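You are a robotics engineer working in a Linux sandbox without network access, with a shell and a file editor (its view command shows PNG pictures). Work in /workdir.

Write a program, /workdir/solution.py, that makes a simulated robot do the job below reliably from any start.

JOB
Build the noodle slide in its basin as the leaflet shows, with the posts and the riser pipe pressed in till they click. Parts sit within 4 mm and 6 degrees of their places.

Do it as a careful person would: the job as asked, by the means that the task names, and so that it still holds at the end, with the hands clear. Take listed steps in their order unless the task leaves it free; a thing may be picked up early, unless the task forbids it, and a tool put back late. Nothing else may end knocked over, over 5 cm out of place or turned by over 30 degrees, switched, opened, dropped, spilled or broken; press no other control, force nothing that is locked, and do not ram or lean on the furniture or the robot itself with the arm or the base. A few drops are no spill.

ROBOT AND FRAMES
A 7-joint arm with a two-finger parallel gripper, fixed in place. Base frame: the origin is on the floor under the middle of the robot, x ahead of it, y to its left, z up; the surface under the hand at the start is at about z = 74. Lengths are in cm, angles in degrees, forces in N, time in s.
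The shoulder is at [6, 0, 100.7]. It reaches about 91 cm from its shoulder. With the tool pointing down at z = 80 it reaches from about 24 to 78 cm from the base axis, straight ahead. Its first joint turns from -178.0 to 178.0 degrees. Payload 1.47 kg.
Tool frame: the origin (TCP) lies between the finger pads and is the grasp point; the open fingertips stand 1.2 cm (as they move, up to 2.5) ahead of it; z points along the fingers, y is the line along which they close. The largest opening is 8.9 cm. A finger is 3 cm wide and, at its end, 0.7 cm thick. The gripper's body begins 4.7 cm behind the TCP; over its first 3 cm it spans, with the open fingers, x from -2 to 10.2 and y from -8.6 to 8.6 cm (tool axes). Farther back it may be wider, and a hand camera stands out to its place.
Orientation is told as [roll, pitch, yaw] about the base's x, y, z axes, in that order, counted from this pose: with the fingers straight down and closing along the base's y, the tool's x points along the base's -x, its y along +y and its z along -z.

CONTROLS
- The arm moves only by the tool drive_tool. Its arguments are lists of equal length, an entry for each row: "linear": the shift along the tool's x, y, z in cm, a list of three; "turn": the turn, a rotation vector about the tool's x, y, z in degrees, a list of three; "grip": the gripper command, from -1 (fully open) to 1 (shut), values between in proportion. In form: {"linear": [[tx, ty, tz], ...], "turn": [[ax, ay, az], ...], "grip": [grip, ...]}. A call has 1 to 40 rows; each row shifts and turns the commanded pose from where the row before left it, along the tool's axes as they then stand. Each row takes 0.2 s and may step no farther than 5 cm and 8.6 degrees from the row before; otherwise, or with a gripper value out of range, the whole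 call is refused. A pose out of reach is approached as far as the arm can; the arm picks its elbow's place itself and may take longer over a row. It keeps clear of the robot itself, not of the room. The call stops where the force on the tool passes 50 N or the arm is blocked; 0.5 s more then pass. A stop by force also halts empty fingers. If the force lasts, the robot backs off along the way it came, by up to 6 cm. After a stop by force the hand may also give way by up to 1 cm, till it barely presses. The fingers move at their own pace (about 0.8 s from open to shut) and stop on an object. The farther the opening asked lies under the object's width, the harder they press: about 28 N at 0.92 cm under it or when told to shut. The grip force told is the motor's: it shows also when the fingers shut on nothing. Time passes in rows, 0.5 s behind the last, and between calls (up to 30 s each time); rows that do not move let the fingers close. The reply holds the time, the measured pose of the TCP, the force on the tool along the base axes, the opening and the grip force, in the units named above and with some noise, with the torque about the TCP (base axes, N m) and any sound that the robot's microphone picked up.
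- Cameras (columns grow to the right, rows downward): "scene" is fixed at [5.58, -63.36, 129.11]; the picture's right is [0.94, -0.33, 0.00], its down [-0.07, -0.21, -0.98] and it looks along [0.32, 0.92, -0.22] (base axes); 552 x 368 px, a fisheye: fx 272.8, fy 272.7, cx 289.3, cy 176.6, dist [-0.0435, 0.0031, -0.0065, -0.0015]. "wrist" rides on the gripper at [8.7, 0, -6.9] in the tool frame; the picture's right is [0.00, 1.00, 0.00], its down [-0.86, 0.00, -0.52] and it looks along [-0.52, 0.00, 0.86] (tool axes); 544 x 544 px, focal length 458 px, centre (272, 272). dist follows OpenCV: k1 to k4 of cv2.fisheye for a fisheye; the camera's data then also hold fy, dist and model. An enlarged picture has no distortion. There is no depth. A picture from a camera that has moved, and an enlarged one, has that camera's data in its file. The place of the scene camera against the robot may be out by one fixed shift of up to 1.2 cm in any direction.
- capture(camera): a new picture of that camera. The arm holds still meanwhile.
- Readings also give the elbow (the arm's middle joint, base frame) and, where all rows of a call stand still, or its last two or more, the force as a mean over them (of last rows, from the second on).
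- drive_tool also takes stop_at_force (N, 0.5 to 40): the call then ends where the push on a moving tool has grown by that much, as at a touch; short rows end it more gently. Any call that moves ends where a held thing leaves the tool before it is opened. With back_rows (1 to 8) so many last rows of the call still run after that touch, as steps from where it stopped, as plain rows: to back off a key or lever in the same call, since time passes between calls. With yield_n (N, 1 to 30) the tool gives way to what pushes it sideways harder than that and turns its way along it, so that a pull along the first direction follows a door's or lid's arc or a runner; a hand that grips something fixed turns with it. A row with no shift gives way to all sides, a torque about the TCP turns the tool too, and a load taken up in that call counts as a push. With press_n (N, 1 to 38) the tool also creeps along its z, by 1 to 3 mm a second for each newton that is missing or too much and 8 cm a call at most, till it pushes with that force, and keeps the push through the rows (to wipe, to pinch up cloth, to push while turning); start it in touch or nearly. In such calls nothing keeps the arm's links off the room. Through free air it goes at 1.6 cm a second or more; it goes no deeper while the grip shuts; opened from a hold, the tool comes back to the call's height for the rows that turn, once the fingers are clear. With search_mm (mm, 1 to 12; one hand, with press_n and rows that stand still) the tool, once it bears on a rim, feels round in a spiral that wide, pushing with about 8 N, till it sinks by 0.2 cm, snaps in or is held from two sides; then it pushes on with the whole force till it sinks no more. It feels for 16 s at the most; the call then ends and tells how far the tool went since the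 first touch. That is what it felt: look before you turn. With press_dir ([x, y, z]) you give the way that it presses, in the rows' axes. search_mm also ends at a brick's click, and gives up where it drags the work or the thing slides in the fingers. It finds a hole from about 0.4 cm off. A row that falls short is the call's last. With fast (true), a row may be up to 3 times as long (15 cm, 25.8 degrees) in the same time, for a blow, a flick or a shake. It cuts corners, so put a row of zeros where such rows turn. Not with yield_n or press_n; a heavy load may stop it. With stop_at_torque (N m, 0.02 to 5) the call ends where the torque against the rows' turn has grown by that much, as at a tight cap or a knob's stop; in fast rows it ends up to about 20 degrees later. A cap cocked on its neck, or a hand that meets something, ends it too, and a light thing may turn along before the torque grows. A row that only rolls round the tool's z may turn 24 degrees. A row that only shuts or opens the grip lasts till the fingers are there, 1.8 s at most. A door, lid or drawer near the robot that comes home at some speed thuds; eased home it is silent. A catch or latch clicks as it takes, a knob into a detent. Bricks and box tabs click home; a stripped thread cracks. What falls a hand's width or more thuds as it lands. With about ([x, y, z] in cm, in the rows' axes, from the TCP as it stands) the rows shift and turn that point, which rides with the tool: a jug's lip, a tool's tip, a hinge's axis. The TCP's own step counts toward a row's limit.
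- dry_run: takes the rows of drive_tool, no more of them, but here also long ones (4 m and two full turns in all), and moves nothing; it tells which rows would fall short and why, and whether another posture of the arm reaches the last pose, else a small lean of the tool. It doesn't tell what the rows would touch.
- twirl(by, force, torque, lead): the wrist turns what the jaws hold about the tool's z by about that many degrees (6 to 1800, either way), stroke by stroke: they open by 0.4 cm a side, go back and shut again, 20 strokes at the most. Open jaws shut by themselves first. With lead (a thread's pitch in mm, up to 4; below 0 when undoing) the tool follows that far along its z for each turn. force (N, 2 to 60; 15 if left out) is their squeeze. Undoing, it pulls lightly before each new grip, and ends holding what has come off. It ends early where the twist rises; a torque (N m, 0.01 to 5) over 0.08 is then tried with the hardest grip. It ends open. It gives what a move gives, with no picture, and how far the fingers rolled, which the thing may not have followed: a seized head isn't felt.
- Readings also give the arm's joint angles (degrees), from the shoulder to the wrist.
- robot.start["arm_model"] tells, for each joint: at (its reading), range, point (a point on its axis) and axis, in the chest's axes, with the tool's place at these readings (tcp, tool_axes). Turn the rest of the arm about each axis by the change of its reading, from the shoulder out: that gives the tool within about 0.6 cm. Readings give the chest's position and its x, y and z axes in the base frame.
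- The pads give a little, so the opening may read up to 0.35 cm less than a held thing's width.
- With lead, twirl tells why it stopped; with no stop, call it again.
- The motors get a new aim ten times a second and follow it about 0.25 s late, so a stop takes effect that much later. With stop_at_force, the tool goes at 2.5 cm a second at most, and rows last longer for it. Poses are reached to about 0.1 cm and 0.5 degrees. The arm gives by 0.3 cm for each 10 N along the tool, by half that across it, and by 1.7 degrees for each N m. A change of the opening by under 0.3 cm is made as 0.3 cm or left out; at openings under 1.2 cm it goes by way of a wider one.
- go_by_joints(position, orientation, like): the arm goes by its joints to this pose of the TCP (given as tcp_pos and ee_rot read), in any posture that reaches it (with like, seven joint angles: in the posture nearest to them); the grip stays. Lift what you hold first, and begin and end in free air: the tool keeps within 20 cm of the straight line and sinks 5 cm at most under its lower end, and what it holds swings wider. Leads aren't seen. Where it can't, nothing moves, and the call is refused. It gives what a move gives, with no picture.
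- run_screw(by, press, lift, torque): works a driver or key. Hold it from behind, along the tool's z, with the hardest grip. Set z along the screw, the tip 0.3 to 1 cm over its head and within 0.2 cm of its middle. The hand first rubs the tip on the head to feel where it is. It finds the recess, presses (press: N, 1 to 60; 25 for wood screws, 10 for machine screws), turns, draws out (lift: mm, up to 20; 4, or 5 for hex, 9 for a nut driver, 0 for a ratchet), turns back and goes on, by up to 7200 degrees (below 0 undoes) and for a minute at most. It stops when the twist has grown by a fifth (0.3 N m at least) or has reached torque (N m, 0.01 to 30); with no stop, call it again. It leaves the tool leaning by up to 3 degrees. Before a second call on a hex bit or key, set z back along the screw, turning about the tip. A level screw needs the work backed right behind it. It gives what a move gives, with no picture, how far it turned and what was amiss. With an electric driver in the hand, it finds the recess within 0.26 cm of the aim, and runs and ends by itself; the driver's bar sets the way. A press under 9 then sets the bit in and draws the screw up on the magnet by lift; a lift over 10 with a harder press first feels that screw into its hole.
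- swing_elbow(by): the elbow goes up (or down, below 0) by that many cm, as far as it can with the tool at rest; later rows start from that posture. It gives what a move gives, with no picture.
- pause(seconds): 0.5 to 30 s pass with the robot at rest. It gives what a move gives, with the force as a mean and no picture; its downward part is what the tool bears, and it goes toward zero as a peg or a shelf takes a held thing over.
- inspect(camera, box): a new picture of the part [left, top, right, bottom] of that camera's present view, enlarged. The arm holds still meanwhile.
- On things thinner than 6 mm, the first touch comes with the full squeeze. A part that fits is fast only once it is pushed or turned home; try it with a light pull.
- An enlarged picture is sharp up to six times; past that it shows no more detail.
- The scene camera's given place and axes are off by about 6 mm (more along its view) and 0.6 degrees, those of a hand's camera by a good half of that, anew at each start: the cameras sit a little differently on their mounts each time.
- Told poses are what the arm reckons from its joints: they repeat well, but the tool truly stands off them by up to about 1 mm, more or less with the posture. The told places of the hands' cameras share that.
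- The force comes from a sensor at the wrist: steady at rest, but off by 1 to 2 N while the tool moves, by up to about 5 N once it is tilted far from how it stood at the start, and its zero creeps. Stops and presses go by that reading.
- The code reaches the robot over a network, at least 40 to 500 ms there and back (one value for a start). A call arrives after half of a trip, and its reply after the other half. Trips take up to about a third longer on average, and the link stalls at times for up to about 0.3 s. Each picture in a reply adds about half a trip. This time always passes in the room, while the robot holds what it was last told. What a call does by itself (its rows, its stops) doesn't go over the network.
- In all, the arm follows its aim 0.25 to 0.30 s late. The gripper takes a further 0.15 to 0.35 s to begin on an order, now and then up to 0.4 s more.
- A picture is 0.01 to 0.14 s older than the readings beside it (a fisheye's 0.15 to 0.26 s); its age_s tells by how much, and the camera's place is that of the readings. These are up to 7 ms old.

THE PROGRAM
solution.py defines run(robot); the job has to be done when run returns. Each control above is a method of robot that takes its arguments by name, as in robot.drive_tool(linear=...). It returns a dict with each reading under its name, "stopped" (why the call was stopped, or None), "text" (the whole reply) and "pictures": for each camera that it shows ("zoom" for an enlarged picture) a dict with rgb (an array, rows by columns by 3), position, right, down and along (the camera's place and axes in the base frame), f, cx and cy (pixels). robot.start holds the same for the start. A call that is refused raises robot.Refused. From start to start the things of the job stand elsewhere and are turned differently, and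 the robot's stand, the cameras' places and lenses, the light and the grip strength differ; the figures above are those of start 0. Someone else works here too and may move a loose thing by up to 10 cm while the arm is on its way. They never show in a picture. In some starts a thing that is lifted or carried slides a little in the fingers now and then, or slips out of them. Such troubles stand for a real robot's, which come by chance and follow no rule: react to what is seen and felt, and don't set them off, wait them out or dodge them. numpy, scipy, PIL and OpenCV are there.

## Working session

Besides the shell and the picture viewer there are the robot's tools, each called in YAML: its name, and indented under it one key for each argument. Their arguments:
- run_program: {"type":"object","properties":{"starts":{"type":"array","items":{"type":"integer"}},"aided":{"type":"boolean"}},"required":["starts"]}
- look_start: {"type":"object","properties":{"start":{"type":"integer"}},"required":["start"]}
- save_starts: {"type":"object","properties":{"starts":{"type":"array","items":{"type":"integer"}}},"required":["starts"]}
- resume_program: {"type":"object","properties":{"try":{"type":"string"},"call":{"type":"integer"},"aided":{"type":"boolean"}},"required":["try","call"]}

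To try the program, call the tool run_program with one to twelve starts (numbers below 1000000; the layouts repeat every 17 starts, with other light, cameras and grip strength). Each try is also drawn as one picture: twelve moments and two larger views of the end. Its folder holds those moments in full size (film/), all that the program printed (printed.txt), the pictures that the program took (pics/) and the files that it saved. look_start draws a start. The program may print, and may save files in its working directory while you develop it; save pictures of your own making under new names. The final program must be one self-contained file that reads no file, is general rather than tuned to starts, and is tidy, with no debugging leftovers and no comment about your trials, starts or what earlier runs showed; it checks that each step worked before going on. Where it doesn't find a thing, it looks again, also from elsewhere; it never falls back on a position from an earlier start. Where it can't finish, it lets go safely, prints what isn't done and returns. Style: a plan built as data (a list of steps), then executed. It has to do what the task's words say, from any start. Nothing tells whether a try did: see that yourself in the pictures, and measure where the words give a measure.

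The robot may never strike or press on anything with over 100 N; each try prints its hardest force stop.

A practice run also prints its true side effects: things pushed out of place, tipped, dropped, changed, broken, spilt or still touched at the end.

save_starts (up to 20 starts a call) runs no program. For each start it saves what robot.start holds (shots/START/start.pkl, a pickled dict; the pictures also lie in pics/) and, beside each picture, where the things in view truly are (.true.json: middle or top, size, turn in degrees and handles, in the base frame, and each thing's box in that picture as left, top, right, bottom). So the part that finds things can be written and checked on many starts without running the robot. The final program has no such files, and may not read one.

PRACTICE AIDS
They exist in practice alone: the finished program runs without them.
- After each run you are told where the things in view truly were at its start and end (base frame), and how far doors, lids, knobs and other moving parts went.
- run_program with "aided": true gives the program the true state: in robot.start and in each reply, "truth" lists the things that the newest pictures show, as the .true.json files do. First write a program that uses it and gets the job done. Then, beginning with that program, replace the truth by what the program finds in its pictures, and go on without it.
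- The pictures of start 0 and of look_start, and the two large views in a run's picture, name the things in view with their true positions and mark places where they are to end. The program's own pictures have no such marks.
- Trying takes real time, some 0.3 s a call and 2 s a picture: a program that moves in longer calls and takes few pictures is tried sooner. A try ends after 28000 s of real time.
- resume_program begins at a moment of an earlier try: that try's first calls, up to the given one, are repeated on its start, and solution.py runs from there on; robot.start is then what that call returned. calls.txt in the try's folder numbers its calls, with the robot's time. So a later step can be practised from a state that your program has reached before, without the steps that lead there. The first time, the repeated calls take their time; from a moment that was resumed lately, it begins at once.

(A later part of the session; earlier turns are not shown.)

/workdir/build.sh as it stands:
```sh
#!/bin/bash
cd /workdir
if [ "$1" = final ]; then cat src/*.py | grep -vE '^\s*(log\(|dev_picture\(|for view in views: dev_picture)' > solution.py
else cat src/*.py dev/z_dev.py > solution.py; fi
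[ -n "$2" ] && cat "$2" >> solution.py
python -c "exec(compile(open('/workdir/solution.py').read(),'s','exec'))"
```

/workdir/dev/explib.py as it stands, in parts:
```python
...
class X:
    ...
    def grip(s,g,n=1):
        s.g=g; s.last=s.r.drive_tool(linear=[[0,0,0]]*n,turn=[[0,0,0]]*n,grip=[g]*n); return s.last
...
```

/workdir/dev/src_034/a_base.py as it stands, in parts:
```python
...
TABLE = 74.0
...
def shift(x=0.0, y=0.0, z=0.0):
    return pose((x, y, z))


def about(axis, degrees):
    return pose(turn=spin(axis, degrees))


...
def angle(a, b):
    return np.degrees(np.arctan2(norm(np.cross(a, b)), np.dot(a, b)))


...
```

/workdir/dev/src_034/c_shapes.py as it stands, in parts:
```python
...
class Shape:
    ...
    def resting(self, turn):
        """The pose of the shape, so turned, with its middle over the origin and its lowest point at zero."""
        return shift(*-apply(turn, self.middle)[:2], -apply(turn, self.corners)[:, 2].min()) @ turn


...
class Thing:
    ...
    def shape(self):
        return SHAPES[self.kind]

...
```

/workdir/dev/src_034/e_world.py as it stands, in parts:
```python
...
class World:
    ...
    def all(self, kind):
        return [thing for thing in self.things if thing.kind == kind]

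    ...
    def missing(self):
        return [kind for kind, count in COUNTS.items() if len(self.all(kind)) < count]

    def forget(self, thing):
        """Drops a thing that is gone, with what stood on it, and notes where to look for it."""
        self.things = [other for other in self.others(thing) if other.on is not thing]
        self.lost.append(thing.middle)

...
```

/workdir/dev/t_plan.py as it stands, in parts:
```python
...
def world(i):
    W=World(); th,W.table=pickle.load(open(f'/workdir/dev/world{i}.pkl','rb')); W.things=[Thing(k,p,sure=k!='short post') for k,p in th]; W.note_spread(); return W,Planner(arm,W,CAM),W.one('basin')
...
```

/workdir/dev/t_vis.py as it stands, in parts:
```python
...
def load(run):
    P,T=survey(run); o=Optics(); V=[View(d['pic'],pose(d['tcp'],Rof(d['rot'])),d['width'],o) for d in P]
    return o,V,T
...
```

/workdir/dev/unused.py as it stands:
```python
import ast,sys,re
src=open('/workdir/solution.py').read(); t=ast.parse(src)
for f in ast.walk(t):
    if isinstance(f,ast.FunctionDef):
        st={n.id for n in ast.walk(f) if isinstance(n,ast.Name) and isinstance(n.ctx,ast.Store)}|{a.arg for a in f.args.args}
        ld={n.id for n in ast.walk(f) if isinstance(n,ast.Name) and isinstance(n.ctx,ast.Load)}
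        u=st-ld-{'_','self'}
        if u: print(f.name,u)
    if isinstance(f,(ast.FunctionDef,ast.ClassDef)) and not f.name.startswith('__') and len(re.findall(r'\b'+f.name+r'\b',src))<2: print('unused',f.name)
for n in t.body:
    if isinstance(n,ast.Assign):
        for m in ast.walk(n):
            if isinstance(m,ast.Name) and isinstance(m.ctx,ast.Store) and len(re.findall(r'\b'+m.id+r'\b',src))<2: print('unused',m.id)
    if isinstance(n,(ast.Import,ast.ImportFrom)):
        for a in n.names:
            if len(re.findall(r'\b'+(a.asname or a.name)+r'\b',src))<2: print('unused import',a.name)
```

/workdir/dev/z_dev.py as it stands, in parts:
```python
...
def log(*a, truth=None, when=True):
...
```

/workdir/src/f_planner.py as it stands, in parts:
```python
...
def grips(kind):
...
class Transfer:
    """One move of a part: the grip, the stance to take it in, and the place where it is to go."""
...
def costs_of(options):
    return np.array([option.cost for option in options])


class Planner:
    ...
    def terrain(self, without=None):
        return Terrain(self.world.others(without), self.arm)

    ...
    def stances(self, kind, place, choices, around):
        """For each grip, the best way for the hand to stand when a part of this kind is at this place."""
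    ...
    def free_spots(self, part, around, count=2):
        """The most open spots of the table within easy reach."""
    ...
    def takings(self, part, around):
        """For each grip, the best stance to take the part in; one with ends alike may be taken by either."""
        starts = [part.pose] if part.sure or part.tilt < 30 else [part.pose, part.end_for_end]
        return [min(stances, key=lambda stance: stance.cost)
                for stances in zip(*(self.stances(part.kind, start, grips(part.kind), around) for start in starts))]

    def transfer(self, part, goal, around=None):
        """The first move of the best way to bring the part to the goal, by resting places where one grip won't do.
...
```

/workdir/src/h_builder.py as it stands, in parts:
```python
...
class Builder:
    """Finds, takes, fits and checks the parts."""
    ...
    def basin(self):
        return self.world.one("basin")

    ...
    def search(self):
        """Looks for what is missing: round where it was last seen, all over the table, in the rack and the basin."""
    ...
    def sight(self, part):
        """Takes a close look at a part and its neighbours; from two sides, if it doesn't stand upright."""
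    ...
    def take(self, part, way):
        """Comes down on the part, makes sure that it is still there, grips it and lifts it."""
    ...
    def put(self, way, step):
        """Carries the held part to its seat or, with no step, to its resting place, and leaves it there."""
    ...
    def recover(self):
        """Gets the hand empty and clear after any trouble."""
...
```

```bash
cd /workdir; cat runs/039_start47/log.txt | cut -c1-220; cat /tmp/plan_a.txt | cut -c1-200
```

```text
#7 1493s update short chute (0.03 0.01 -0.05) [s1.0 c0.20 e0.12 k0.00] TRUE-EST (5.64 -6.43 0.56) tilt 0 dyaw -172.9
#7 1493s update spout (-0.14 -0.94 0) [s1.0 c0.86 e0.70 k0.84] TRUE-EST (-0.01 -0.04 0) tilt 0 dyaw -0.3
#7 1493s TROUBLE things are not where they were F: [-0.7, 0.5, -0.7] | w: 8.84
#18 1506s match short chute (31.19 68.05 76.55) 0.00 [s1.0 c0.98 e0.88 k0.99] TRUE-EST (-0.09 -0.05 -0.05) tilt 0 dyaw -0.5
#18 1506s match short chute None None [s0.0 c0.00 e0.00 k0.00]
#18 1506s match short chute (31.15 68.02 76.67) 1.10 [s1.0 c0.97 e0.89 k0.99] TRUE-EST (-0.05 -0.02 -0.17) tilt 0 dyaw -0.5
#18 1506s searched []
#21 1514s update short chute (-0.1 -0.13 0.02) [s1.0 c0.98 e0.86 k1.00] TRUE-EST (0.01 0.08 -0.08) tilt 0 dyaw -0.6
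#21 1514s STEP short chute 9.87 4.79 18 goal
#26 1525s update short chute (0.14 0.12 -0.09) [s1.0 c0.97 e0.82 k0.83] TRUE-EST (-0.13 -0.04 0.04) tilt 0 dyaw -0.6
#30 1533s gripped short chute 4.79 F: [-0.7, 0.4, -0.9] | mean force: [-0.72, 0.33, -0.87] | w: 4.77
#49 1555s basin (-0.03 -0.02 -0.04) [s0.3 c0.94 e0.80 k0.97] TRUE-EST (0 0 0.02) tilt 0 dyaw 0.2
#49 1555s held (-0.1 0.07 0.08 -0.07 -1.19 0.38) [s0.7 c0.95 e0.63 k0.72] TRUE-EST (-0.09 -0.09 -0.05) tilt 0 dyaw 0.1
#51 1558s basin (-0.01 -0.02 0.02) [s0.2 c0.96 e0.77 k0.92] TRUE-EST (0.02 -0.01 0.02) tilt 0 dyaw 0.2
#51 1558s held (0.06 -0.07 0.02 -0.12 0.78 -0.43) [s0.7 c0.98 e0.67 k0.63] TRUE-EST (-0.09 -0.07 0.07) tilt 1 dyaw -0.1
#55 1566s lowered (0.05 0.03 0.16) F: [-1.0, 0.6, -0.4] | w: 4.77 | stopped in row 18: touch
#58 1569s basin (0 0.01 -0.01) [s0.3 c0.95 e0.78 k0.99] TRUE-EST (0.01 0 0.02) tilt 0 dyaw 0.2
#58 1569s check short chute (-0.02 -0.02 0.14 0.34 -0.15 0.16) [s1.0 c0.95 e0.38 k0.71] [s1.0 c0.95 e0.79 k0.75] TRUE-EST (-0.05 0 0.25) tilt 0 dyaw 0.2
#63 1577s update long chute (0.03 -0.15 -0.04) [s1.0 c0.97 e0.92 k0.98] TRUE-EST (-0.12 0 0) tilt 0 dyaw 0.3
#63 1577s STEP long chute 1.91 4.80 0 goal
#66 1584s update long chute (-0.01 0.04 -0.09) [s1.0 c0.97 e0.85 k0.71] TRUE-EST (-0.11 -0.04 0.05) tilt 0 dyaw 0.3
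#70 1590s gripped long chute 4.80 F: [-0.6, 0.1, -0.2] | mean force: [-0.29, 0.21, -0.03] | w: 4.77
#71 1592s TROUBLE it slipped out of the fingers F: [-0.3, 0.2, 0.3] | w: 3.72 | stopped in row 5: the held thing left the tool; the commanded pose is now the measured one
#84 1611s match long chute (45.36 48.73 76.74) 0.00 [s1.0 c0.95 e0.85 k0.99] TRUE-EST (-0.06 -0.03 -0.04) tilt 0 dyaw 0.1
#84 1611s match long chute (45.04 50.31 76.09) 77.00 [s1.0 c0.33 e0.39 k0.33] TRUE-EST (0.26 -1.61 0.61) tilt 0 dyaw -4.5
#84 1611s match long chute (45.38 48.74 76.63) 0.04 [s1.0 c0.95 e0.90 k0.99] TRUE-EST (-0.08 -0.04 0.07) tilt 0 dyaw 0.1
#84 1611s check strainer (-0.03 0.16 0.03 0.47 0.02 -0.28) [s1.0 c0.99 e0.63 k0.99] [s1.0 c1.00 e0.78 k0.99] TRUE-EST (0.07 0.08 0.1) tilt 0
#84 1611s check dish (0.02 0.15 0.01 -1.08 -0.24 0.27) [s0.9 c0.68 e0.56 k0.66] [s0.8 c0.71 e0.84 k0.53] TRUE-EST (0.1 0 0.1) tilt 0
#84 1611s searched []
#88 1625s update long chute (-0.03 -0.02 0.03) [s1.0 c0.97 e0.91 k0.98] TRUE-EST (-0.05 -0.02 0.04) tilt 0 dyaw 0.1
#88 1625s STEP long chute 1.91 4.80 0 goal
#92 1632s update long chute (0.02 0.03 -0.1) [s1.0 c0.98 e0.85 k0.71] TRUE-EST (-0.08 -0.05 0.06) tilt 0 dyaw 0.0
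#96 1639s gripped long chute 4.80 F: [-0.3, 0.6, -0.2] | mean force: [-0.28, 0.26, 0.02] | w: 4.77
#108 1652s basin (0.07 -0.01 0) [s0.2 c0.96 e0.78 k1.00] TRUE-EST (0.02 0.07 0.02) tilt 0 dyaw 0.2
#108 1652s held (-0.06 -0.05 0.09 -0.07 -0.18 -0.09) [s0.9 c0.99 e0.69 k0.63] TRUE-EST (0.06 -0.12 0.09) tilt 0 dyaw 0.1
#110 1656s basin (-0.01 0.03 0.02) [s0.1 c0.98 e0.81 k1.00] TRUE-EST (-0.01 0.05 0.02) tilt 0 dyaw 0.1
#110 1656s held (0.01 0.06 0 0.02 -0.03 0) [s0.9 c0.99 e0.67 k0.49] TRUE-EST (-0.01 -0.05 0.1) tilt 0 dyaw 0.1
#114 1664s lowered (-0.01 -0.01 0.01) F: [-0.6, 0.4, 0.2] | w: 4.77 | stopped in row 19: touch
#117 1667s basin (0.02 -0.04 -0.02) [s0.2 c0.93 e0.84 k0.99] TRUE-EST (0.02 0.08 0.02) tilt 0 dyaw 0.2
#117 1667s check long chute (0.06 -0.03 -0.22 -0.9 2.84 0.29) [s1.0 c0.97 e0.43 k0.58] [s1.0 c0.97 e0.77 k0.75] TRUE-EST (0.02 -0.1 -0.14) tilt 3 dyaw 0.2
#122 1674s update spout (-0.02 -0.01 0) [s1.0 c0.97 e0.81 k0.85] TRUE-EST (0.01 -0.03 0) tilt 0 dyaw -0.3
#122 1674s STEP spout 1.73 2.60 0 goal
#126 1680s update spout (0.01 0.03 0) [s1.0 c0.94 e0.67 k0.98] TRUE-EST (0 -0.06 0) tilt 0 dyaw -0.8
#130 1686s gripped spout 2.60 F: [-0.5, 0.5, -0.3] | mean force: [-0.56, 0.54, -0.29] | w: 2.6
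#141 1699s basin (0.03 0.05 0.02) [s0.3 c0.92 e0.80 k0.99] TRUE-EST (-0.02 0.1 0.02) tilt 0 dyaw 0.2
#141 1699s support (0.14 0.06 0) [s1.0 c0.97 e0.86 k0.60]
#141 1699s held (-0.07 0 0.06 -0.28 2.51 -0.43) [s0.9 c0.89 e0.63 k0.52] TRUE-EST (-0.22 -0.08 0.1) tilt 2 dyaw -7.2
#143 1702s basin (-0.01 -0.01 -0.04) [s0.3 c0.93 e0.78 k1.00] TRUE-EST (-0.01 0.09 0.02) tilt 0 dyaw 0.2
#143 1702s support (0.14 0.08 0) [s0.9 c0.97 e0.89 k0.39]
#143 1702s held (-0.02 -0.01 0.01 0 0.06 0.32) [s0.9 c0.91 e0.65 k0.52] TRUE-EST (-0.15 -0.02 0.14) tilt 0 dyaw -6.4
#147 1711s lowered (0.01 -0.1 -0.1) F: [-0.4, 0.6, 1.0] | w: 2.56 | stopped in row 25: touch
#150 1715s basin (0.03 0 0.06) [s0.3 c0.92 e0.81 k0.91] TRUE-EST (-0.01 0.11 0.02) tilt 0 dyaw 0.1
#150 1715s check spout (-0.03 0.14 -0.09 0.47 3.18 -6.62) [s1.0 c0.86 e0.25 k0.57] [s1.0 c0.93 e0.70 k0.98] TRUE-EST (-0.14 -0.04 -0.15) tilt 3 dyaw -7.9
#153 1718s update spout (0.02 0.01 0) [s1.0 c0.96 e0.71 k1.00] TRUE-EST (-0.07 0.01 0.05) tilt 3 dyaw -0.8
#153 1718s STEP spout 2.35 2.60 3 goal
#156 1722s update spout (0.02 0.01 0) [s1.0 c0.95 e0.67 k0.94] TRUE-EST (-0.09 0 0.05) tilt 3 dyaw -1.8
#160 1729s gripped spout 2.60 F: [-0.4, 1.3, 0.0] | mean force: [-0.35, 1.31, -0.01] | w: 2.6
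#163 1732s basin (-0.01 0.03 -0.02) [s0.3 c0.92 e0.80 k1.00] TRUE-EST (-0.04 0.1 0.02) tilt 0 dyaw 0.2
#163 1732s support (0.11 0.05 0) [s1.0 c0.95 e0.84 k0.59]
#163 1732s held (0.02 -0.01 -0.02 0.09 -0.28 0.74) [s0.9 c0.93 e0.68 k0.89] TRUE-EST (0.01 -0.06 0.03) tilt 1 dyaw -0.1
#165 1734s basin (0.01 -0.03 -0.02) [s0.3 c0.96 e0.79 k0.99] TRUE-EST (-0.01 0.12 0.02) tilt 0 dyaw 0.2
#165 1734s support (0.13 0.07 0) [s0.9 c0.92 e0.89 k0.47]
#165 1734s held (-0.03 0.02 0.02 0.12 -0.06 0.22) [s0.9 c0.92 e0.66 k0.93] TRUE-EST (0.01 -0.07 0.08) tilt 0 dyaw -0.4
#169 1742s lowered (0 0 1.43) F: [-0.1, 0.4, -0.2] | w: 2.6 | stopped in row 13: touch
#170 1744s searched (0.12 0.02 -0.11) F: [-0.4, -0.4, 8.0] | mean force: [-0.16, 0.24, 3.01] | w: 2.6
#173 1747s basin (-0.01 0.01 0.01) [s0.3 c0.90 e0.80 k0.97] TRUE-EST (-0.02 0.11 0.02) tilt 0 dyaw 0.2
#173 1747s check spout (-0.04 0.17 -0.08 -0.01 3.59 -1.59) [s1.0 c0.92 e0.26 k0.70] [s1.0 c0.93 e0.68 k1.00] TRUE-EST (0.15 -0.14 -0.15) tilt 4 dyaw -1.8
#183 1761s update basin (0.02 0.04 0) [s0.5 c0.90 e0.80 k1.00] TRUE-EST (-0.03 0.07 0.02) tilt 0 dyaw 0.1
#183 1761s check strainer (-0.08 0.11 0.01 0.92 -0.14 0) [s1.0 c0.98 e0.72 k0.94] [s1.0 c0.98 e0.82 k0.94] TRUE-EST (0.04 0.16 0.1) tilt 0
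#183 1761s check dish (-0.07 0.14 0.01 0.47 -0.17 0) [s1.0 c0.77 e0.63 k0.77] [s1.0 c0.86 e0.82 k0.79] TRUE-EST (0.06 0.07 0.1) tilt 0
#183 1761s check dish (-0.14 0.02 0.02 -0.2 0.05 0.07) [s1.0 c0.82 e0.65 k0.79] [s1.0 c0.86 e0.84 k0.82] TRUE-EST (-0.03 0.17 0.1) tilt 0
#183 1761s check dish (-0.07 0.13 0.01 0.2 0.03 0.06) [s1.0 c0.81 e0.66 k0.70] [s1.0 c0.84 e0.84 k0.68] TRUE-EST (0.08 0.07 0.1) tilt 0
#183 1761s check long chute (0.02 0.03 0.07 1.17 0.13 -0.15) [s0.9 c0.92 e0.75 k0.87] [s0.9 c0.92 e0.88 k0.87] TRUE-EST (-0.03 0.15 0.16) tilt 1 dyaw 0.1
#183 1761s check short chute (-0.03 -0.05 0.11 0.71 0.05 0.28) [s0.9 c0.88 e0.64 k0.61] [s0.9 c0.89 e0.86 k0.70] TRUE-EST (-0.1 0.08 0.25) tilt 0 dyaw 0.1
#183 1761s check long chute (0.03 0.1 -0.27 0.4 2.37 -0.02) [s0.9 c0.90 e0.67 k0.73] [s1.0 c0.92 e0.87 k0.77] TRUE-EST (-0.04 -0.1 -0.14) tilt 3 dyaw 0.1
#183 1761s check spout (-0.01 0.19 -0.11 0.18 3.52 -1.94) [s1.0 c0.93 e0.43 k0.91] [s1.0 c0.96 e0.70 k0.99] TRUE-EST (0.14 -0.18 -0.15) tilt 4 dyaw -1.9
#183 1761s VERIFY worst 0.42 cm 4.0 deg pump (0.2 -0.2 -0.05) 0deg riser (0.2 -0.2 -0.15) 0deg long chute (0 -0.2 -0.24) 3deg spout (0.2 -0.27 -0.25) 4deg
#183 1761s END 927 cpu 50 MB 262
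```

View /workdir/runs/039_start47/film.png

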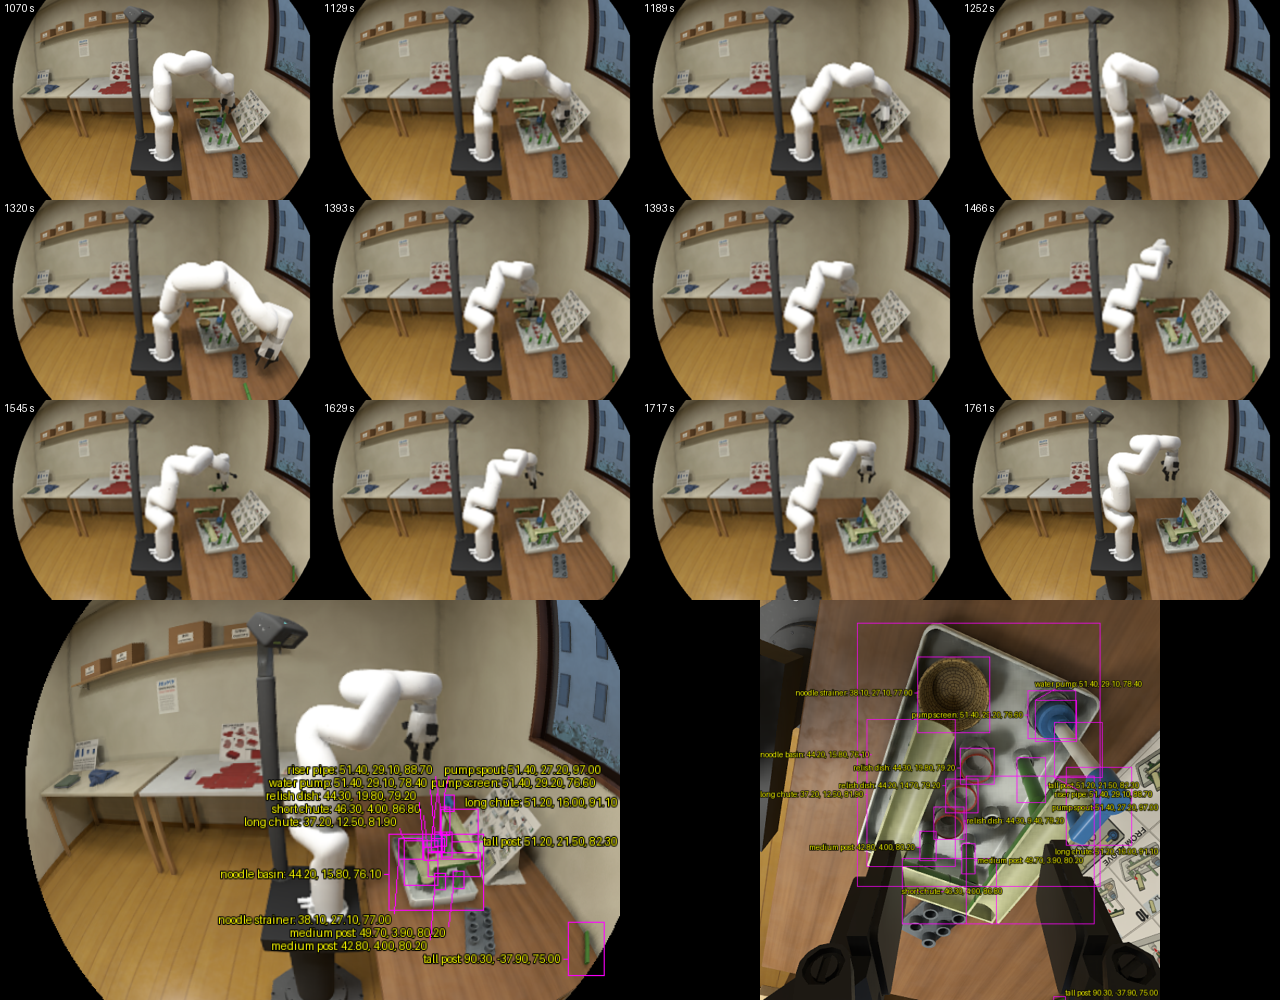

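```bash
cd /workdir && cat > dev/x_tip.py <<'EOF'

def _bring(b, part, turns):
    P = b.planner; ar = P.terrain(part); G = grips(part.kind); tk = P.takings(part, ar); base = costs_of(tk) + costs_of(G)
    keep = np.flatnonzero(np.isfinite(base)); spot = next(P.free_spots(part, ar)); best = None
    for turn in turns:
        for yaw in range(0, 360, 90):
            place = shift(*spot, TABLE) @ about(Z, yaw) @ part.shape.resting(turn)
            c = base[keep] + costs_of(P.stances(part.kind, place, [G[i] for i in keep], ar)); i = keep[c.argmin()]
            if best is None or c.min() < best.cost: best = Transfer(c.min(), G[i], tk[i], place)
    log('DROP bring', best.cost, best.grip.width); b.take(part, best); b.put(best, None)
    if part in b.world.things: b.world.forget(part)
def _follow(b, plan):
    kind = 'short chute' if int(b.hand.robot.start['tcp_pos'][0] * 100) % 2 else 'long chute'
    step = next(s for s in plan if s.kind == kind); flipped = False; other = b.world.all(kind)[1:]
    for _ in range(14):
        try:
            if b.world.lost or kind in b.world.missing(): b.search(); continue
            part = next(t for t in b.world.all(kind) if t not in other); b.sight(part); log('STATE', kind, part.tilt, part.middle, truth=part); print(kind, round(part.tilt))
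            flipped |= part.tilt > 150
            if not flipped: _bring(b, part, [about(X, r) for r in ((62, -62) if part.tilt < 30 else (150, -150))]); continue
            goal = b.basin.pose @ step.place; way = b.planner.transfer(part, goal)
            log('STEP', way.cost, way.grip.width, 'goal' if way.place is goal else angle(way.place[:3, 2], Z))
            if way.place is goal: return print('upright again', way.cost)
            b.take(part, way); b.put(way, None)
        except Trouble as t:
            print(t); log('TROUBLE', str(t), b.hand.reading['text']); b.recover()
Builder.follow = _follow
def verify(): pass
EOF
./build.sh dev dev/x_tip.py; python - <<'EOF'
import pickle,glob
for i in range(17):
    try: s=pickle.load(open(f'/workdir/shots/{i}/start.pkl','rb')); print(i,int(s['tcp_pos'][0]*100)%2,end='; ')
    except Exception as e: pass
EOF
cat /tmp/plan_a.txt | cut -c1-200; pgrep -f t_plan
```

```text
0 0; 1 1; 2 1; 3 1; 4 0; 5 0; 6 0; 7 1; 8 1; 9 0; 10 0; 11 0; 12 0; 13 0; 14 1; 15 0; 16 0; 
```

```bash
cd /workdir && (OMP_NUM_THREADS=1 setsid nohup nice timeout 900 python -u dev/t_plan.py odd 0 1 2 3 4 5 6 7 8 9 10 11 12 13 14 15 16 > /tmp/plan_a.txt 2>&1 &); sleep 1
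```

```text
(no output)
```

run_program:
  starts: [1,4,8]
  aided: true

```text
start 1: the program ran to its end; ended at 532 s after 238 calls; force stops 0; side effects: none; picture: runs/040_start1/film.png
truly, at the start (base frame, cm): noodle basin middle [41.7, 5.0, 76.1], turned -90.0 degrees; long chute middle [65.2, 28.8, 76.7], turned 1.0 degrees; short chute middle [30.4, 49.8, 76.5], turned 150.0 degrees; long chute middle [46.6, 38.0, 76.7], turned -172.0 degrees; relish dish middle [29.7, 31.7, 75.6], turned 68.0 degrees; relish dish middle [48.6, 29.8, 75.6], turned 166.0 degrees; relish dish middle [23.0, 6.0, 75.6], turned -141.0 degrees; pump screen middle [28.1, -38.4, 75.8], turned -121.0 degrees; water pump middle [25.0, -27.1, 77.6], turned -9.0 degrees; pump spout middle [57.7, 55.4, 75.8], turned -51.0 degrees; noodle strainer middle [38.6, -25.8, 76.2], turned -90.0 degrees; short post middle [31.2, -17.1, 75.0], turned 54.0 degrees; short post middle [26.6, -10.0, 75.0], turned -38.0 degrees; medium post middle [54.9, -35.8, 80.0], turned -65.0 degrees; medium post middle [54.3, -22.3, 80.0], turned -65.0 degrees; tall post middle [56.4, -26.8, 82.3], turned -65.0 degrees
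truly, at the end (base frame, cm): noodle basin middle [41.7, 5.0, 76.1], turned -90.0 degrees; long chute middle [65.2, 28.8, 76.7], turned 1.0 degrees; short chute middle [31.0, 53.5, 76.5], turned -180.0 degrees; long chute middle [46.6, 38.0, 76.7], turned -172.0 degrees; relish dish middle [29.7, 31.7, 75.6], turned 68.0 degrees; relish dish middle [48.6, 29.8, 75.6], turned 166.0 degrees; relish dish middle [23.0, 6.0, 75.6], turned -141.0 degrees; pump screen middle [28.1, -38.4, 75.8], turned -121.0 degrees; water pump middle [25.0, -27.1, 77.6], turned -9.0 degrees; pump spout middle [57.7, 55.4, 75.8], turned -51.0 degrees; noodle strainer middle [38.6, -25.8, 76.2], turned -90.0 degrees; short post middle [31.2, -17.1, 75.0], turned 54.0 degrees; short post middle [26.6, -10.0, 75.0], turned -38.0 degrees; medium post middle [54.9, -35.8, 80.0], turned -65.0 degrees; medium post middle [54.3, -22.3, 80.0], turned -65.0 degrees; tall post middle [56.4, -26.8, 82.3], turned -65.0 degrees
short chute 0
short chute 77
short chute 176
the short chute is not where it was
short chute 176
short chute 78
short chute 78
short chute 0
upright again 1.4184135314938178
Not done: step 2 (strainer), step 2 (screen), step 3 (pump), step 4 (dish), step 4 (dish), step 4 (dish), step 5 (short post), step 5 (short post), step 6 (medium post), step 6 (medium post), step 7 (riser), step 7 (tall post), step 7 (tall post), step 8 (long chute), step 9 (short chute), step 10 (long chute), step 11 (spout)

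start 4: the program ran to its end; ended at 613 s after 316 calls; force stops 0; side effects: none; picture: runs/040_start4/film.png
truly, at the start (base frame, cm): noodle basin middle [50.3, 25.2, 76.1], turned -78.0 degrees; long chute middle [52.4, 49.8, 76.7], turned -178.0 degrees; short chute middle [59.3, 70.0, 76.5], turned 87.0 degrees; long chute middle [50.1, 57.7, 76.7], turned -179.0 degrees; relish dish middle [28.0, 41.0, 75.6], turned -13.0 degrees; relish dish middle [34.3, 66.4, 75.6], turned 131.0 degrees; relish dish middle [33.5, 58.3, 75.6], turned 22.0 degrees; pump screen middle [33.0, -20.9, 75.8], turned -171.0 degrees; water pump middle [29.4, 4.1, 77.6], turned -114.0 degrees; pump spout middle [48.7, 70.2, 75.8], turned -106.0 degrees; noodle strainer middle [41.4, -1.3, 76.2], turned -86.0 degrees; short post middle [63.4, -5.2, 75.0], turned 146.0 degrees; short post middle [30.1, -7.8, 75.0], turned 119.0 degrees; medium post middle [51.6, -16.7, 80.0], turned -88.0 degrees; medium post middle [56.3, -4.0, 80.0], turned -88.0 degrees; tall post middle [56.5, -9.0, 82.3], turned -88.0 degrees
truly, at the end (base frame, cm): noodle basin middle [50.3, 25.2, 76.1], turned -78.0 degrees; long chute middle [52.4, 49.8, 76.7], turned -178.0 degrees; short chute middle [59.3, 70.0, 76.5], turned 87.0 degrees; long chute middle [41.1, -18.0, 76.0], turned 158.0 degrees; relish dish middle [28.0, 41.0, 75.6], turned -13.0 degrees; relish dish middle [34.3, 66.4, 75.6], turned 131.0 degrees; relish dish middle [33.5, 58.3, 75.6], turned 22.0 degrees; pump screen middle [33.0, -20.9, 75.8], turned -171.0 degrees; water pump middle [29.4, 4.1, 77.6], turned -114.0 degrees; pump spout middle [48.7, 70.2, 75.8], turned -106.0 degrees; noodle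 strainer middle [41.4, -1.3, 76.2], turned -86.0 degrees; short post middle [63.7, -5.4, 75.0], turned -33.0 degrees; short post middle [30.0, -7.7, 75.0], turned 59.0 degrees; medium post middle [52.0, -17.0, 80.0], turned -87.0 degrees; medium post middle [56.4, -4.3, 80.0], turned -87.0 degrees; tall post middle [56.7, -9.3, 82.3], turned -87.0 degrees
long chute 0
the hand was held up on its way
long chute 69
there is no room to put the long chute down
long chute 5
the hand was held up on its way
long chute 50
there is no room to put the long chute down
long chute 50
there is no room to put the long chute down
long chute 78
there is no room to put the long chute down
long chute 79
there is no room to put the long chute down
Not done: step 2 (strainer), step 2 (screen), step 3 (pump), step 4 (dish), step 4 (dish), step 4 (dish), step 5 (short post), step 5 (short post), step 6 (medium post), step 6 (medium post), step 7 (riser), step 7 (tall post), step 7 (tall post), step 8 (long chute), step 9 (short chute), step 10 (long chute), step 11 (spout)

start 8: the program ran to its end; ended at 420 s after 217 calls; force stops 0; side effects: none; picture: runs/040_start8/film.png
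truly, at the start (base frame, cm): noodle basin middle [42.9, 15.3, 76.1], turned -91.0 degrees; long chute middle [59.9, 30.6, 76.7], turned -90.0 degrees; short chute middle [61.6, 62.9, 76.5], turned 70.0 degrees; long chute middle [50.7, 47.5, 76.7], turned 180.0 degrees; relish dish middle [41.4, 54.6, 75.6], turned 65.0 degrees; relish dish middle [36.6, 65.7, 75.6], turned 76.0 degrees; relish dish middle [34.0, 46.0, 75.6], turned 164.0 degrees; pump screen middle [60.3, -34.3, 75.8], turned 131.0 degrees; water pump middle [66.0, -15.1, 77.6], turned -140.0 degrees; pump spout middle [44.5, 39.6, 75.8], turned -169.0 degrees; noodle strainer middle [35.5, -14.9, 76.2], turned -120.0 degrees; short post middle [59.4, 6.8, 75.0], turned -15.0 degrees; short post middle [40.6, -25.3, 75.0], turned 83.0 degrees; medium post middle [53.1, -22.5, 80.0], turned -90.0 degrees; medium post middle [58.3, -10.0, 80.0], turned -90.0 degrees; tall post middle [58.3, -15.0, 82.3], turned -90.0 degrees
truly, at the end (base frame, cm): noodle basin middle [42.9, 15.3, 76.1], turned -91.0 degrees; long chute middle [59.9, 30.6, 76.7], turned -90.0 degrees; short chute middle [36.0, -33.9, 76.5], turned -133.0 degrees; long chute middle [50.7, 47.5, 76.7], turned 180.0 degrees; relish dish middle [41.4, 54.6, 75.6], turned 65.0 degrees; relish dish middle [36.6, 65.7, 75.6], turned 76.0 degrees; relish dish middle [34.0, 46.0, 75.6], turned 164.0 degrees; pump screen middle [60.3, -34.3, 75.8], turned 131.0 degrees; water pump middle [66.0, -15.1, 77.6], turned -140.0 degrees; pump spout middle [44.5, 39.6, 75.8], turned -169.0 degrees; noodle strainer middle [35.5, -14.9, 76.2], turned -120.0 degrees; short post middle [59.4, 6.8, 75.0], turned -15.0 degrees; short post middle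 [40.6, -25.3, 75.0], turned 86.0 degrees; medium post middle [53.1, -22.5, 80.0], turned -90.0 degrees; medium post middle [58.3, -10.0, 80.0], turned -90.0 degrees; tall post middle [58.3, -15.0, 82.3], turned -90.0 degrees
short chute 0
short chute 77
short chute 176
short chute 78
short chute 0
upright again 1.4892503656920202
Not done: step 2 (strainer), step 2 (screen), step 3 (pump), step 4 (dish), step 4 (dish), step 4 (dish), step 5 (short post), step 5 (short post), step 6 (medium post), step 6 (medium post), step 7 (riser), step 7 (tall post), step 7 (tall post), step 8 (long chute), step 9 (short chute), step 10 (long chute), step 11 (spout)
```

```bash
cd /workdir && grep -vE " (match|check) " runs/040_start4/log.txt | cut -c1-200 | head -30; grep -vE " (match|check) " runs/040_start1/log.txt | cut -c1-200 | sed -n 14,50p; cat /tmp/plan_a.txt | cut -c1-160 | grep -vE "short post" 
```

```text
#40 56s missing [] (-0.3 0.08 -0.77 0.19 -0.3 0.1) (24.35 -40.1 101 87.65)
#44 84s update long chute (0.01 0.02 0.06) [s1.0 c0.98 e0.87 k0.99] TRUE-EST (-0.13 0.21 -0.1) tilt 0 dyaw 0.1
#44 84s STATE long chute 0.00 (50.23 57.49 76.74) TRUE-EST (-0.13 0.21 -0.04) tilt 0 dyaw 0.1
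#44 84s DROP bring 23.31 0.45
#48 92s update long chute (-0.07 0.05 -0.11) [s0.7 c0.96 e0.89 k0.99] TRUE-EST (-0.05 0.16 0.07) tilt 0 dyaw 0.1
#52 100s gripped long chute 0.45 F: [0.0, 0.0, -0.4] | mean force: [0.03, 0.09, -0.51] | w: 0.33
#69 123s held poor [s0.5 c0.93 e0.45 k0.63]
#69 123s held (-0.21 0.09 0.13 10.66 -2.15 0.05) [s0.6 c0.92 e0.82 k0.83] TRUE-EST (-0.61 0.02 0.02) tilt 51 dyaw 0.3
#70 130s TROUBLE the hand was held up on its way F: [-0.2, -0.1, -0.5] | w: 0.33 | stopped in row 25: touch
#86 157s searched []
#92 173s update long chute (0.02 0.01 0.01) [s1.0 c0.96 e0.83 k0.96] TRUE-EST (0.17 0.13 0.1) tilt 69 dyaw -0.2
#92 173s STATE long chute 68.92 (40.13 -14.23 77.03) TRUE-EST (0.17 0.13 0.07) tilt 69 dyaw -0.2
#92 173s DROP bring inf 4.79
#97 182s update long chute (0.04 0.07 -0.01) [s0.8 c0.97 e0.82 k0.97] TRUE-EST (0.13 0.06 0.08) tilt 69 dyaw -0.2
#102 194s gripped long chute 4.79 F: [-0.1, 0.1, -0.3] | mean force: [-0.19, 0.13, -0.05] | w: 4.8
#103 195s TROUBLE there is no room to put the long chute down F: [-0.3, 0.2, -1.1] | w: 4.8
#119 219s update medium post (0.12 -1.1 0) [s1.0 c0.83 e0.50 k0.62] TRUE-EST (-0.02 0.66 0.05) tilt 8
#119 219s searched []
#125 235s update long chute (0 0.01 -0.02) [s1.0 c0.91 e0.87 k0.86] TRUE-EST (0.2 0.15 0.12) tilt 5 dyaw 0.4
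#125 235s update medium post (0.01 -0.2 0) [s1.0 c0.84 e0.47 k0.44] TRUE-EST (-0.03 0.87 0.05) tilt 8
#125 235s STATE long chute 4.72 (42.1 -12.45 77.27) TRUE-EST (0.2 0.15 0.03) tilt 5 dyaw 0.4
#125 235s DROP bring 18.24 4.62
#130 246s update long chute (0.02 0.09 -0.05) [s0.8 c0.98 e0.87 k0.79] TRUE-EST (0.18 0.06 0.08) tilt 5 dyaw 0.3
#134 255s gripped long chute 4.62 F: [-1.0, 0.4, 2.9] | mean force: [-0.91, 0.21, 1.69] | w: 4.59
#141 266s held (-0.06 0.06 -0.06 0.41 -0.75 0.74) [s0.6 c0.99 e0.82 k0.81] TRUE-EST (-0.03 0.15 -0.14) tilt 61 dyaw -0.0
#142 272s TROUBLE the hand was held up on its way F: [-0.2, -0.1, -1.1] | w: 4.59 | stopped in row 24: touch
#160 305s update rack (0.24 -0.33 0) [s0.6 c0.90 e0.61 k0.92]
#160 305s update medium post (-0.06 1.23 0) [s1.0 c0.96 e0.75 k0.91] TRUE-EST (0.05 0.11 -0.05) tilt 0
#160 305s searched []
#167 324s update long chute (0.09 0.08 -0.03) [s1.0 c0.99 e0.81 k0.93] TRUE-EST (0 0.13 0.21) tilt 50 dyaw -0.1
#81 162s STATE short chute 77.39 (31.6 53.62 76.07) TRUE-EST (0 -0.12 -0.07) tilt 77 dyaw -0.6
#81 162s DROP bring 12.88 2.86
#86 174s update short chute (0 -0.01 -0.12) [s0.8 c1.00 e0.58 k0.99] TRUE-EST (0 -0.11 0.05) tilt 77 dyaw -1.0
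#89 182s gripped short chute 2.86 F: [0.1, -0.7, -0.2] | mean force: [0.04, -0.61, -0.22] | w: 2.89
#98 194s held (-0.08 -0.02 0.22 0.17 0.78 0.11) [s0.3 c0.96 e0.65 k0.88] TRUE-EST (-0.16 -0.2 0.02) tilt 150 dyaw -0.1
#100 198s held (0.04 -0.01 -0.07 0.05 0.31 0.01) [s0.3 c0.91 e0.67 k0.95] TRUE-EST (-0.18 -0.16 0.06) tilt 149 dyaw -0.1
#104 205s laid (0.03 0.05 -0.04) F: [-0.7, 0.2, 0.7] | w: 2.89 | stopped in row 9: touch
#118 224s searched []
#124 236s update short chute (0.01 -0.01 -0.06) [s1.0 c0.98 e0.69 k0.98] TRUE-EST (-0.1 -0.07 0.06) tilt 176 dyaw -0.1
#124 236s STATE short chute 176.44 (31.7 53.57 76.07) TRUE-EST (-0.1 -0.07 -0.07) tilt 176 dyaw -0.1
#124 236s STEP 65.21 2.86 97.00
#129 275s update short chute (0.03 0.07 0.01) [s0.4 c1.00 e0.66 k1.00] TRUE-EST (-0.13 -0.14 -0.09) tilt 176 dyaw -0.4
#129 275s TROUBLE the short chute is not where it was F: [-0.5, 0.2, -0.6] | w: 5.26
#138 291s update short chute (-0.03 -0.09 -0.13) [s1.0 c0.98 e0.69 k0.98] TRUE-EST (-0.1 -0.05 0.06) tilt 176 dyaw -0.2
#138 291s STATE short chute 176.38 (31.7 53.55 76.07) TRUE-EST (-0.1 -0.05 -0.07) tilt 176 dyaw -0.2
#138 291s STEP 65.91 2.86 97.00
#142 327s update short chute (0.01 -0.04 -0.08) [s0.8 c0.98 e0.59 k0.99] TRUE-EST (-0.11 -0.02 0.01) tilt 176 dyaw -0.6
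#146 334s gripped short chute 2.86 F: [-0.4, 0.1, -0.4] | mean force: [-0.24, -0.11, -0.4] | w: 2.89
#150 339s refused go_by_joints it found no way there; nothing moved (63.7 10.1 -2.8 118.5 32.9 20.5 124.2) (76.47 14.69 -1.5 124.01 49.02 -8.76 47.42) (30.24 57.51 94.59)
#153 342s refused go_by_joints it found no way there; nothing moved (77.6 14.6 -2.9 124.2 47.4 -8.5 49.4) (89.03 19.19 0 129.42 64.83 -37.82 -29.05) (26.04 54.11 93.48)
#157 347s held (0.07 0.01 0.13 0.18 -0.91 -0.25) [s0.8 c0.97 e0.65 k0.98] TRUE-EST (0 -0.16 -0.04) tilt 98 dyaw 0.2
#159 353s held (-0.01 -0.01 0 0.36 0.38 0.11) [s0.8 c0.98 e0.69 k0.98] TRUE-EST (-0.07 -0.19 0.03) tilt 97 dyaw -0.1
#163 359s laid (0.06 0.02 -0.18) F: [-0.6, -0.9, -1.4] | w: 2.89 | stopped in row 11: touch
#178 380s searched []
#184 392s update short chute (-0.08 -0.02 -0.11) [s1.0 c0.98 e0.78 k0.93] TRUE-EST (-0.01 -0.06 0.08) tilt 77 dyaw -0.2
#184 392s STATE short chute 77.52 (31.01 53.06 76.04) TRUE-EST (-0.01 -0.06 -0.04) tilt 77 dyaw -0.2
#184 392s STEP 46.37 2.86 77.00
#188 421s update short chute (-0.02 0.05 -0.12) [s0.9 c0.97 e0.77 k0.96] TRUE-EST (0.02 -0.11 0.07) tilt 77 dyaw -0.2
#192 430s gripped short chute 2.86 F: [0.2, 0.0, -0.1] | mean force: [0.08, -0.07, -0.29] | w: 2.89
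#196 436s held (0.09 -0.01 -0.05 0.14 -0.79 0.07) [s0.6 c0.97 e0.84 k0.75] TRUE-EST (0.06 -0.07 -0.02) tilt 77 dyaw 0.1
#198 440s held (-0.03 -0.01 0.03 0.04 0.1 -0.04) [s0.6 c0.95 e0.81 k0.44] TRUE-EST (0.06 -0.07 -0.05) tilt 76 dyaw -0.3
#202 446s laid (0.05 -0.03 0.07) F: [0.0, -0.2, -0.3] | w: 2.89 | stopped in row 8: touch
#211 458s update short chute (0.03 -0.09 -0.09) [s1.0 c0.97 e0.77 k0.96] TRUE-EST (0.01 0.07 0.06) tilt 77 dyaw -0.5
#211 458s STATE short chute 77.59 (31.19 53.43 76.06) TRUE-EST (0.01 0.07 -0.06) tilt 77 dyaw -0.5
#211 458s STEP 30.50 0.45 0.00
#215 490s update short chute (0.01 -0.08 -0.02) [s0.6 c0.96 e0.71 k0.71] TRUE-EST (-0.01 0.15 -0.03) tilt 77 dyaw -0.6
#220 501s gripped short chute 0.45 F: [0.1, -1.3, -0.6] | mean force: [0.11, -1.44, -0.74] | w: 0.51
bash: line 290: setsid: command not found
```

```bash
cd /workdir && (OMP_NUM_THREADS=1 timeout 150 python -u dev/t_plan.py odd 0 1 2 3 4 5 6 7 8 > /tmp/plan_a.txt 2>&1 & OMP_NUM_THREADS=1 timeout 150 python -u dev/t_plan.py odd 9 10 11 12 13 14 15 16 > /tmp/plan_b.txt 2>&1; wait); cat /tmp/plan_[ab].txt | cut -c1-160; ./build.sh final; python dev/unused.py; awk 'length>120' solution.py; grep -nE "log\(|dev_|pickle|open\(" solution.py; wc -l solution.py; cp solution.py dev/final_041.py
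```

```text
0
   short post 14 w2.0 g3 take 1/30 put 3/60 STAGE0 19.9s > 2 w2.0 g1 take 0/0 put 1/0 3.9s
1
   short post 18 w2.0 g3 take 4/30 put 3/60 STAGE0 18.8s > 2 w2.0 g1 take 0/0 put 1/0 3.9s
   short post 15 w2.0 g3 take 1/30 put 3/60 STAGE0 18.9s > 2 w2.0 g1 take 0/0 put 1/0 3.8s
2
9
   short post 11 w2.0 g3 take 6/60 put 2/30 2.4s
   short post 15 w2.0 g1 take 0/0 put 0/0 STAGE90 17.9s > 8 w2.0 g3 take 1/45 put 3/45 2.1s
10
   short post 17 w2.0 g2 take 2/0 put 0/0 STAGE90 17.9s > 7 w2.0 g3 take 1/45 put 3/45 2.0s
11
   short post 23 w2.0 g7 take 2/15 put 0/0 STAGE90 19.2s > 8 w2.0 g3 take 1/45 put 3/45 2.2s
unused run
368:    """The nearest colour for each log(R/G), log(B/G) from -1.28 in steps of 0.01."""
376:    logs = np.log(rgb + 4.0)
2076 solution.py
```

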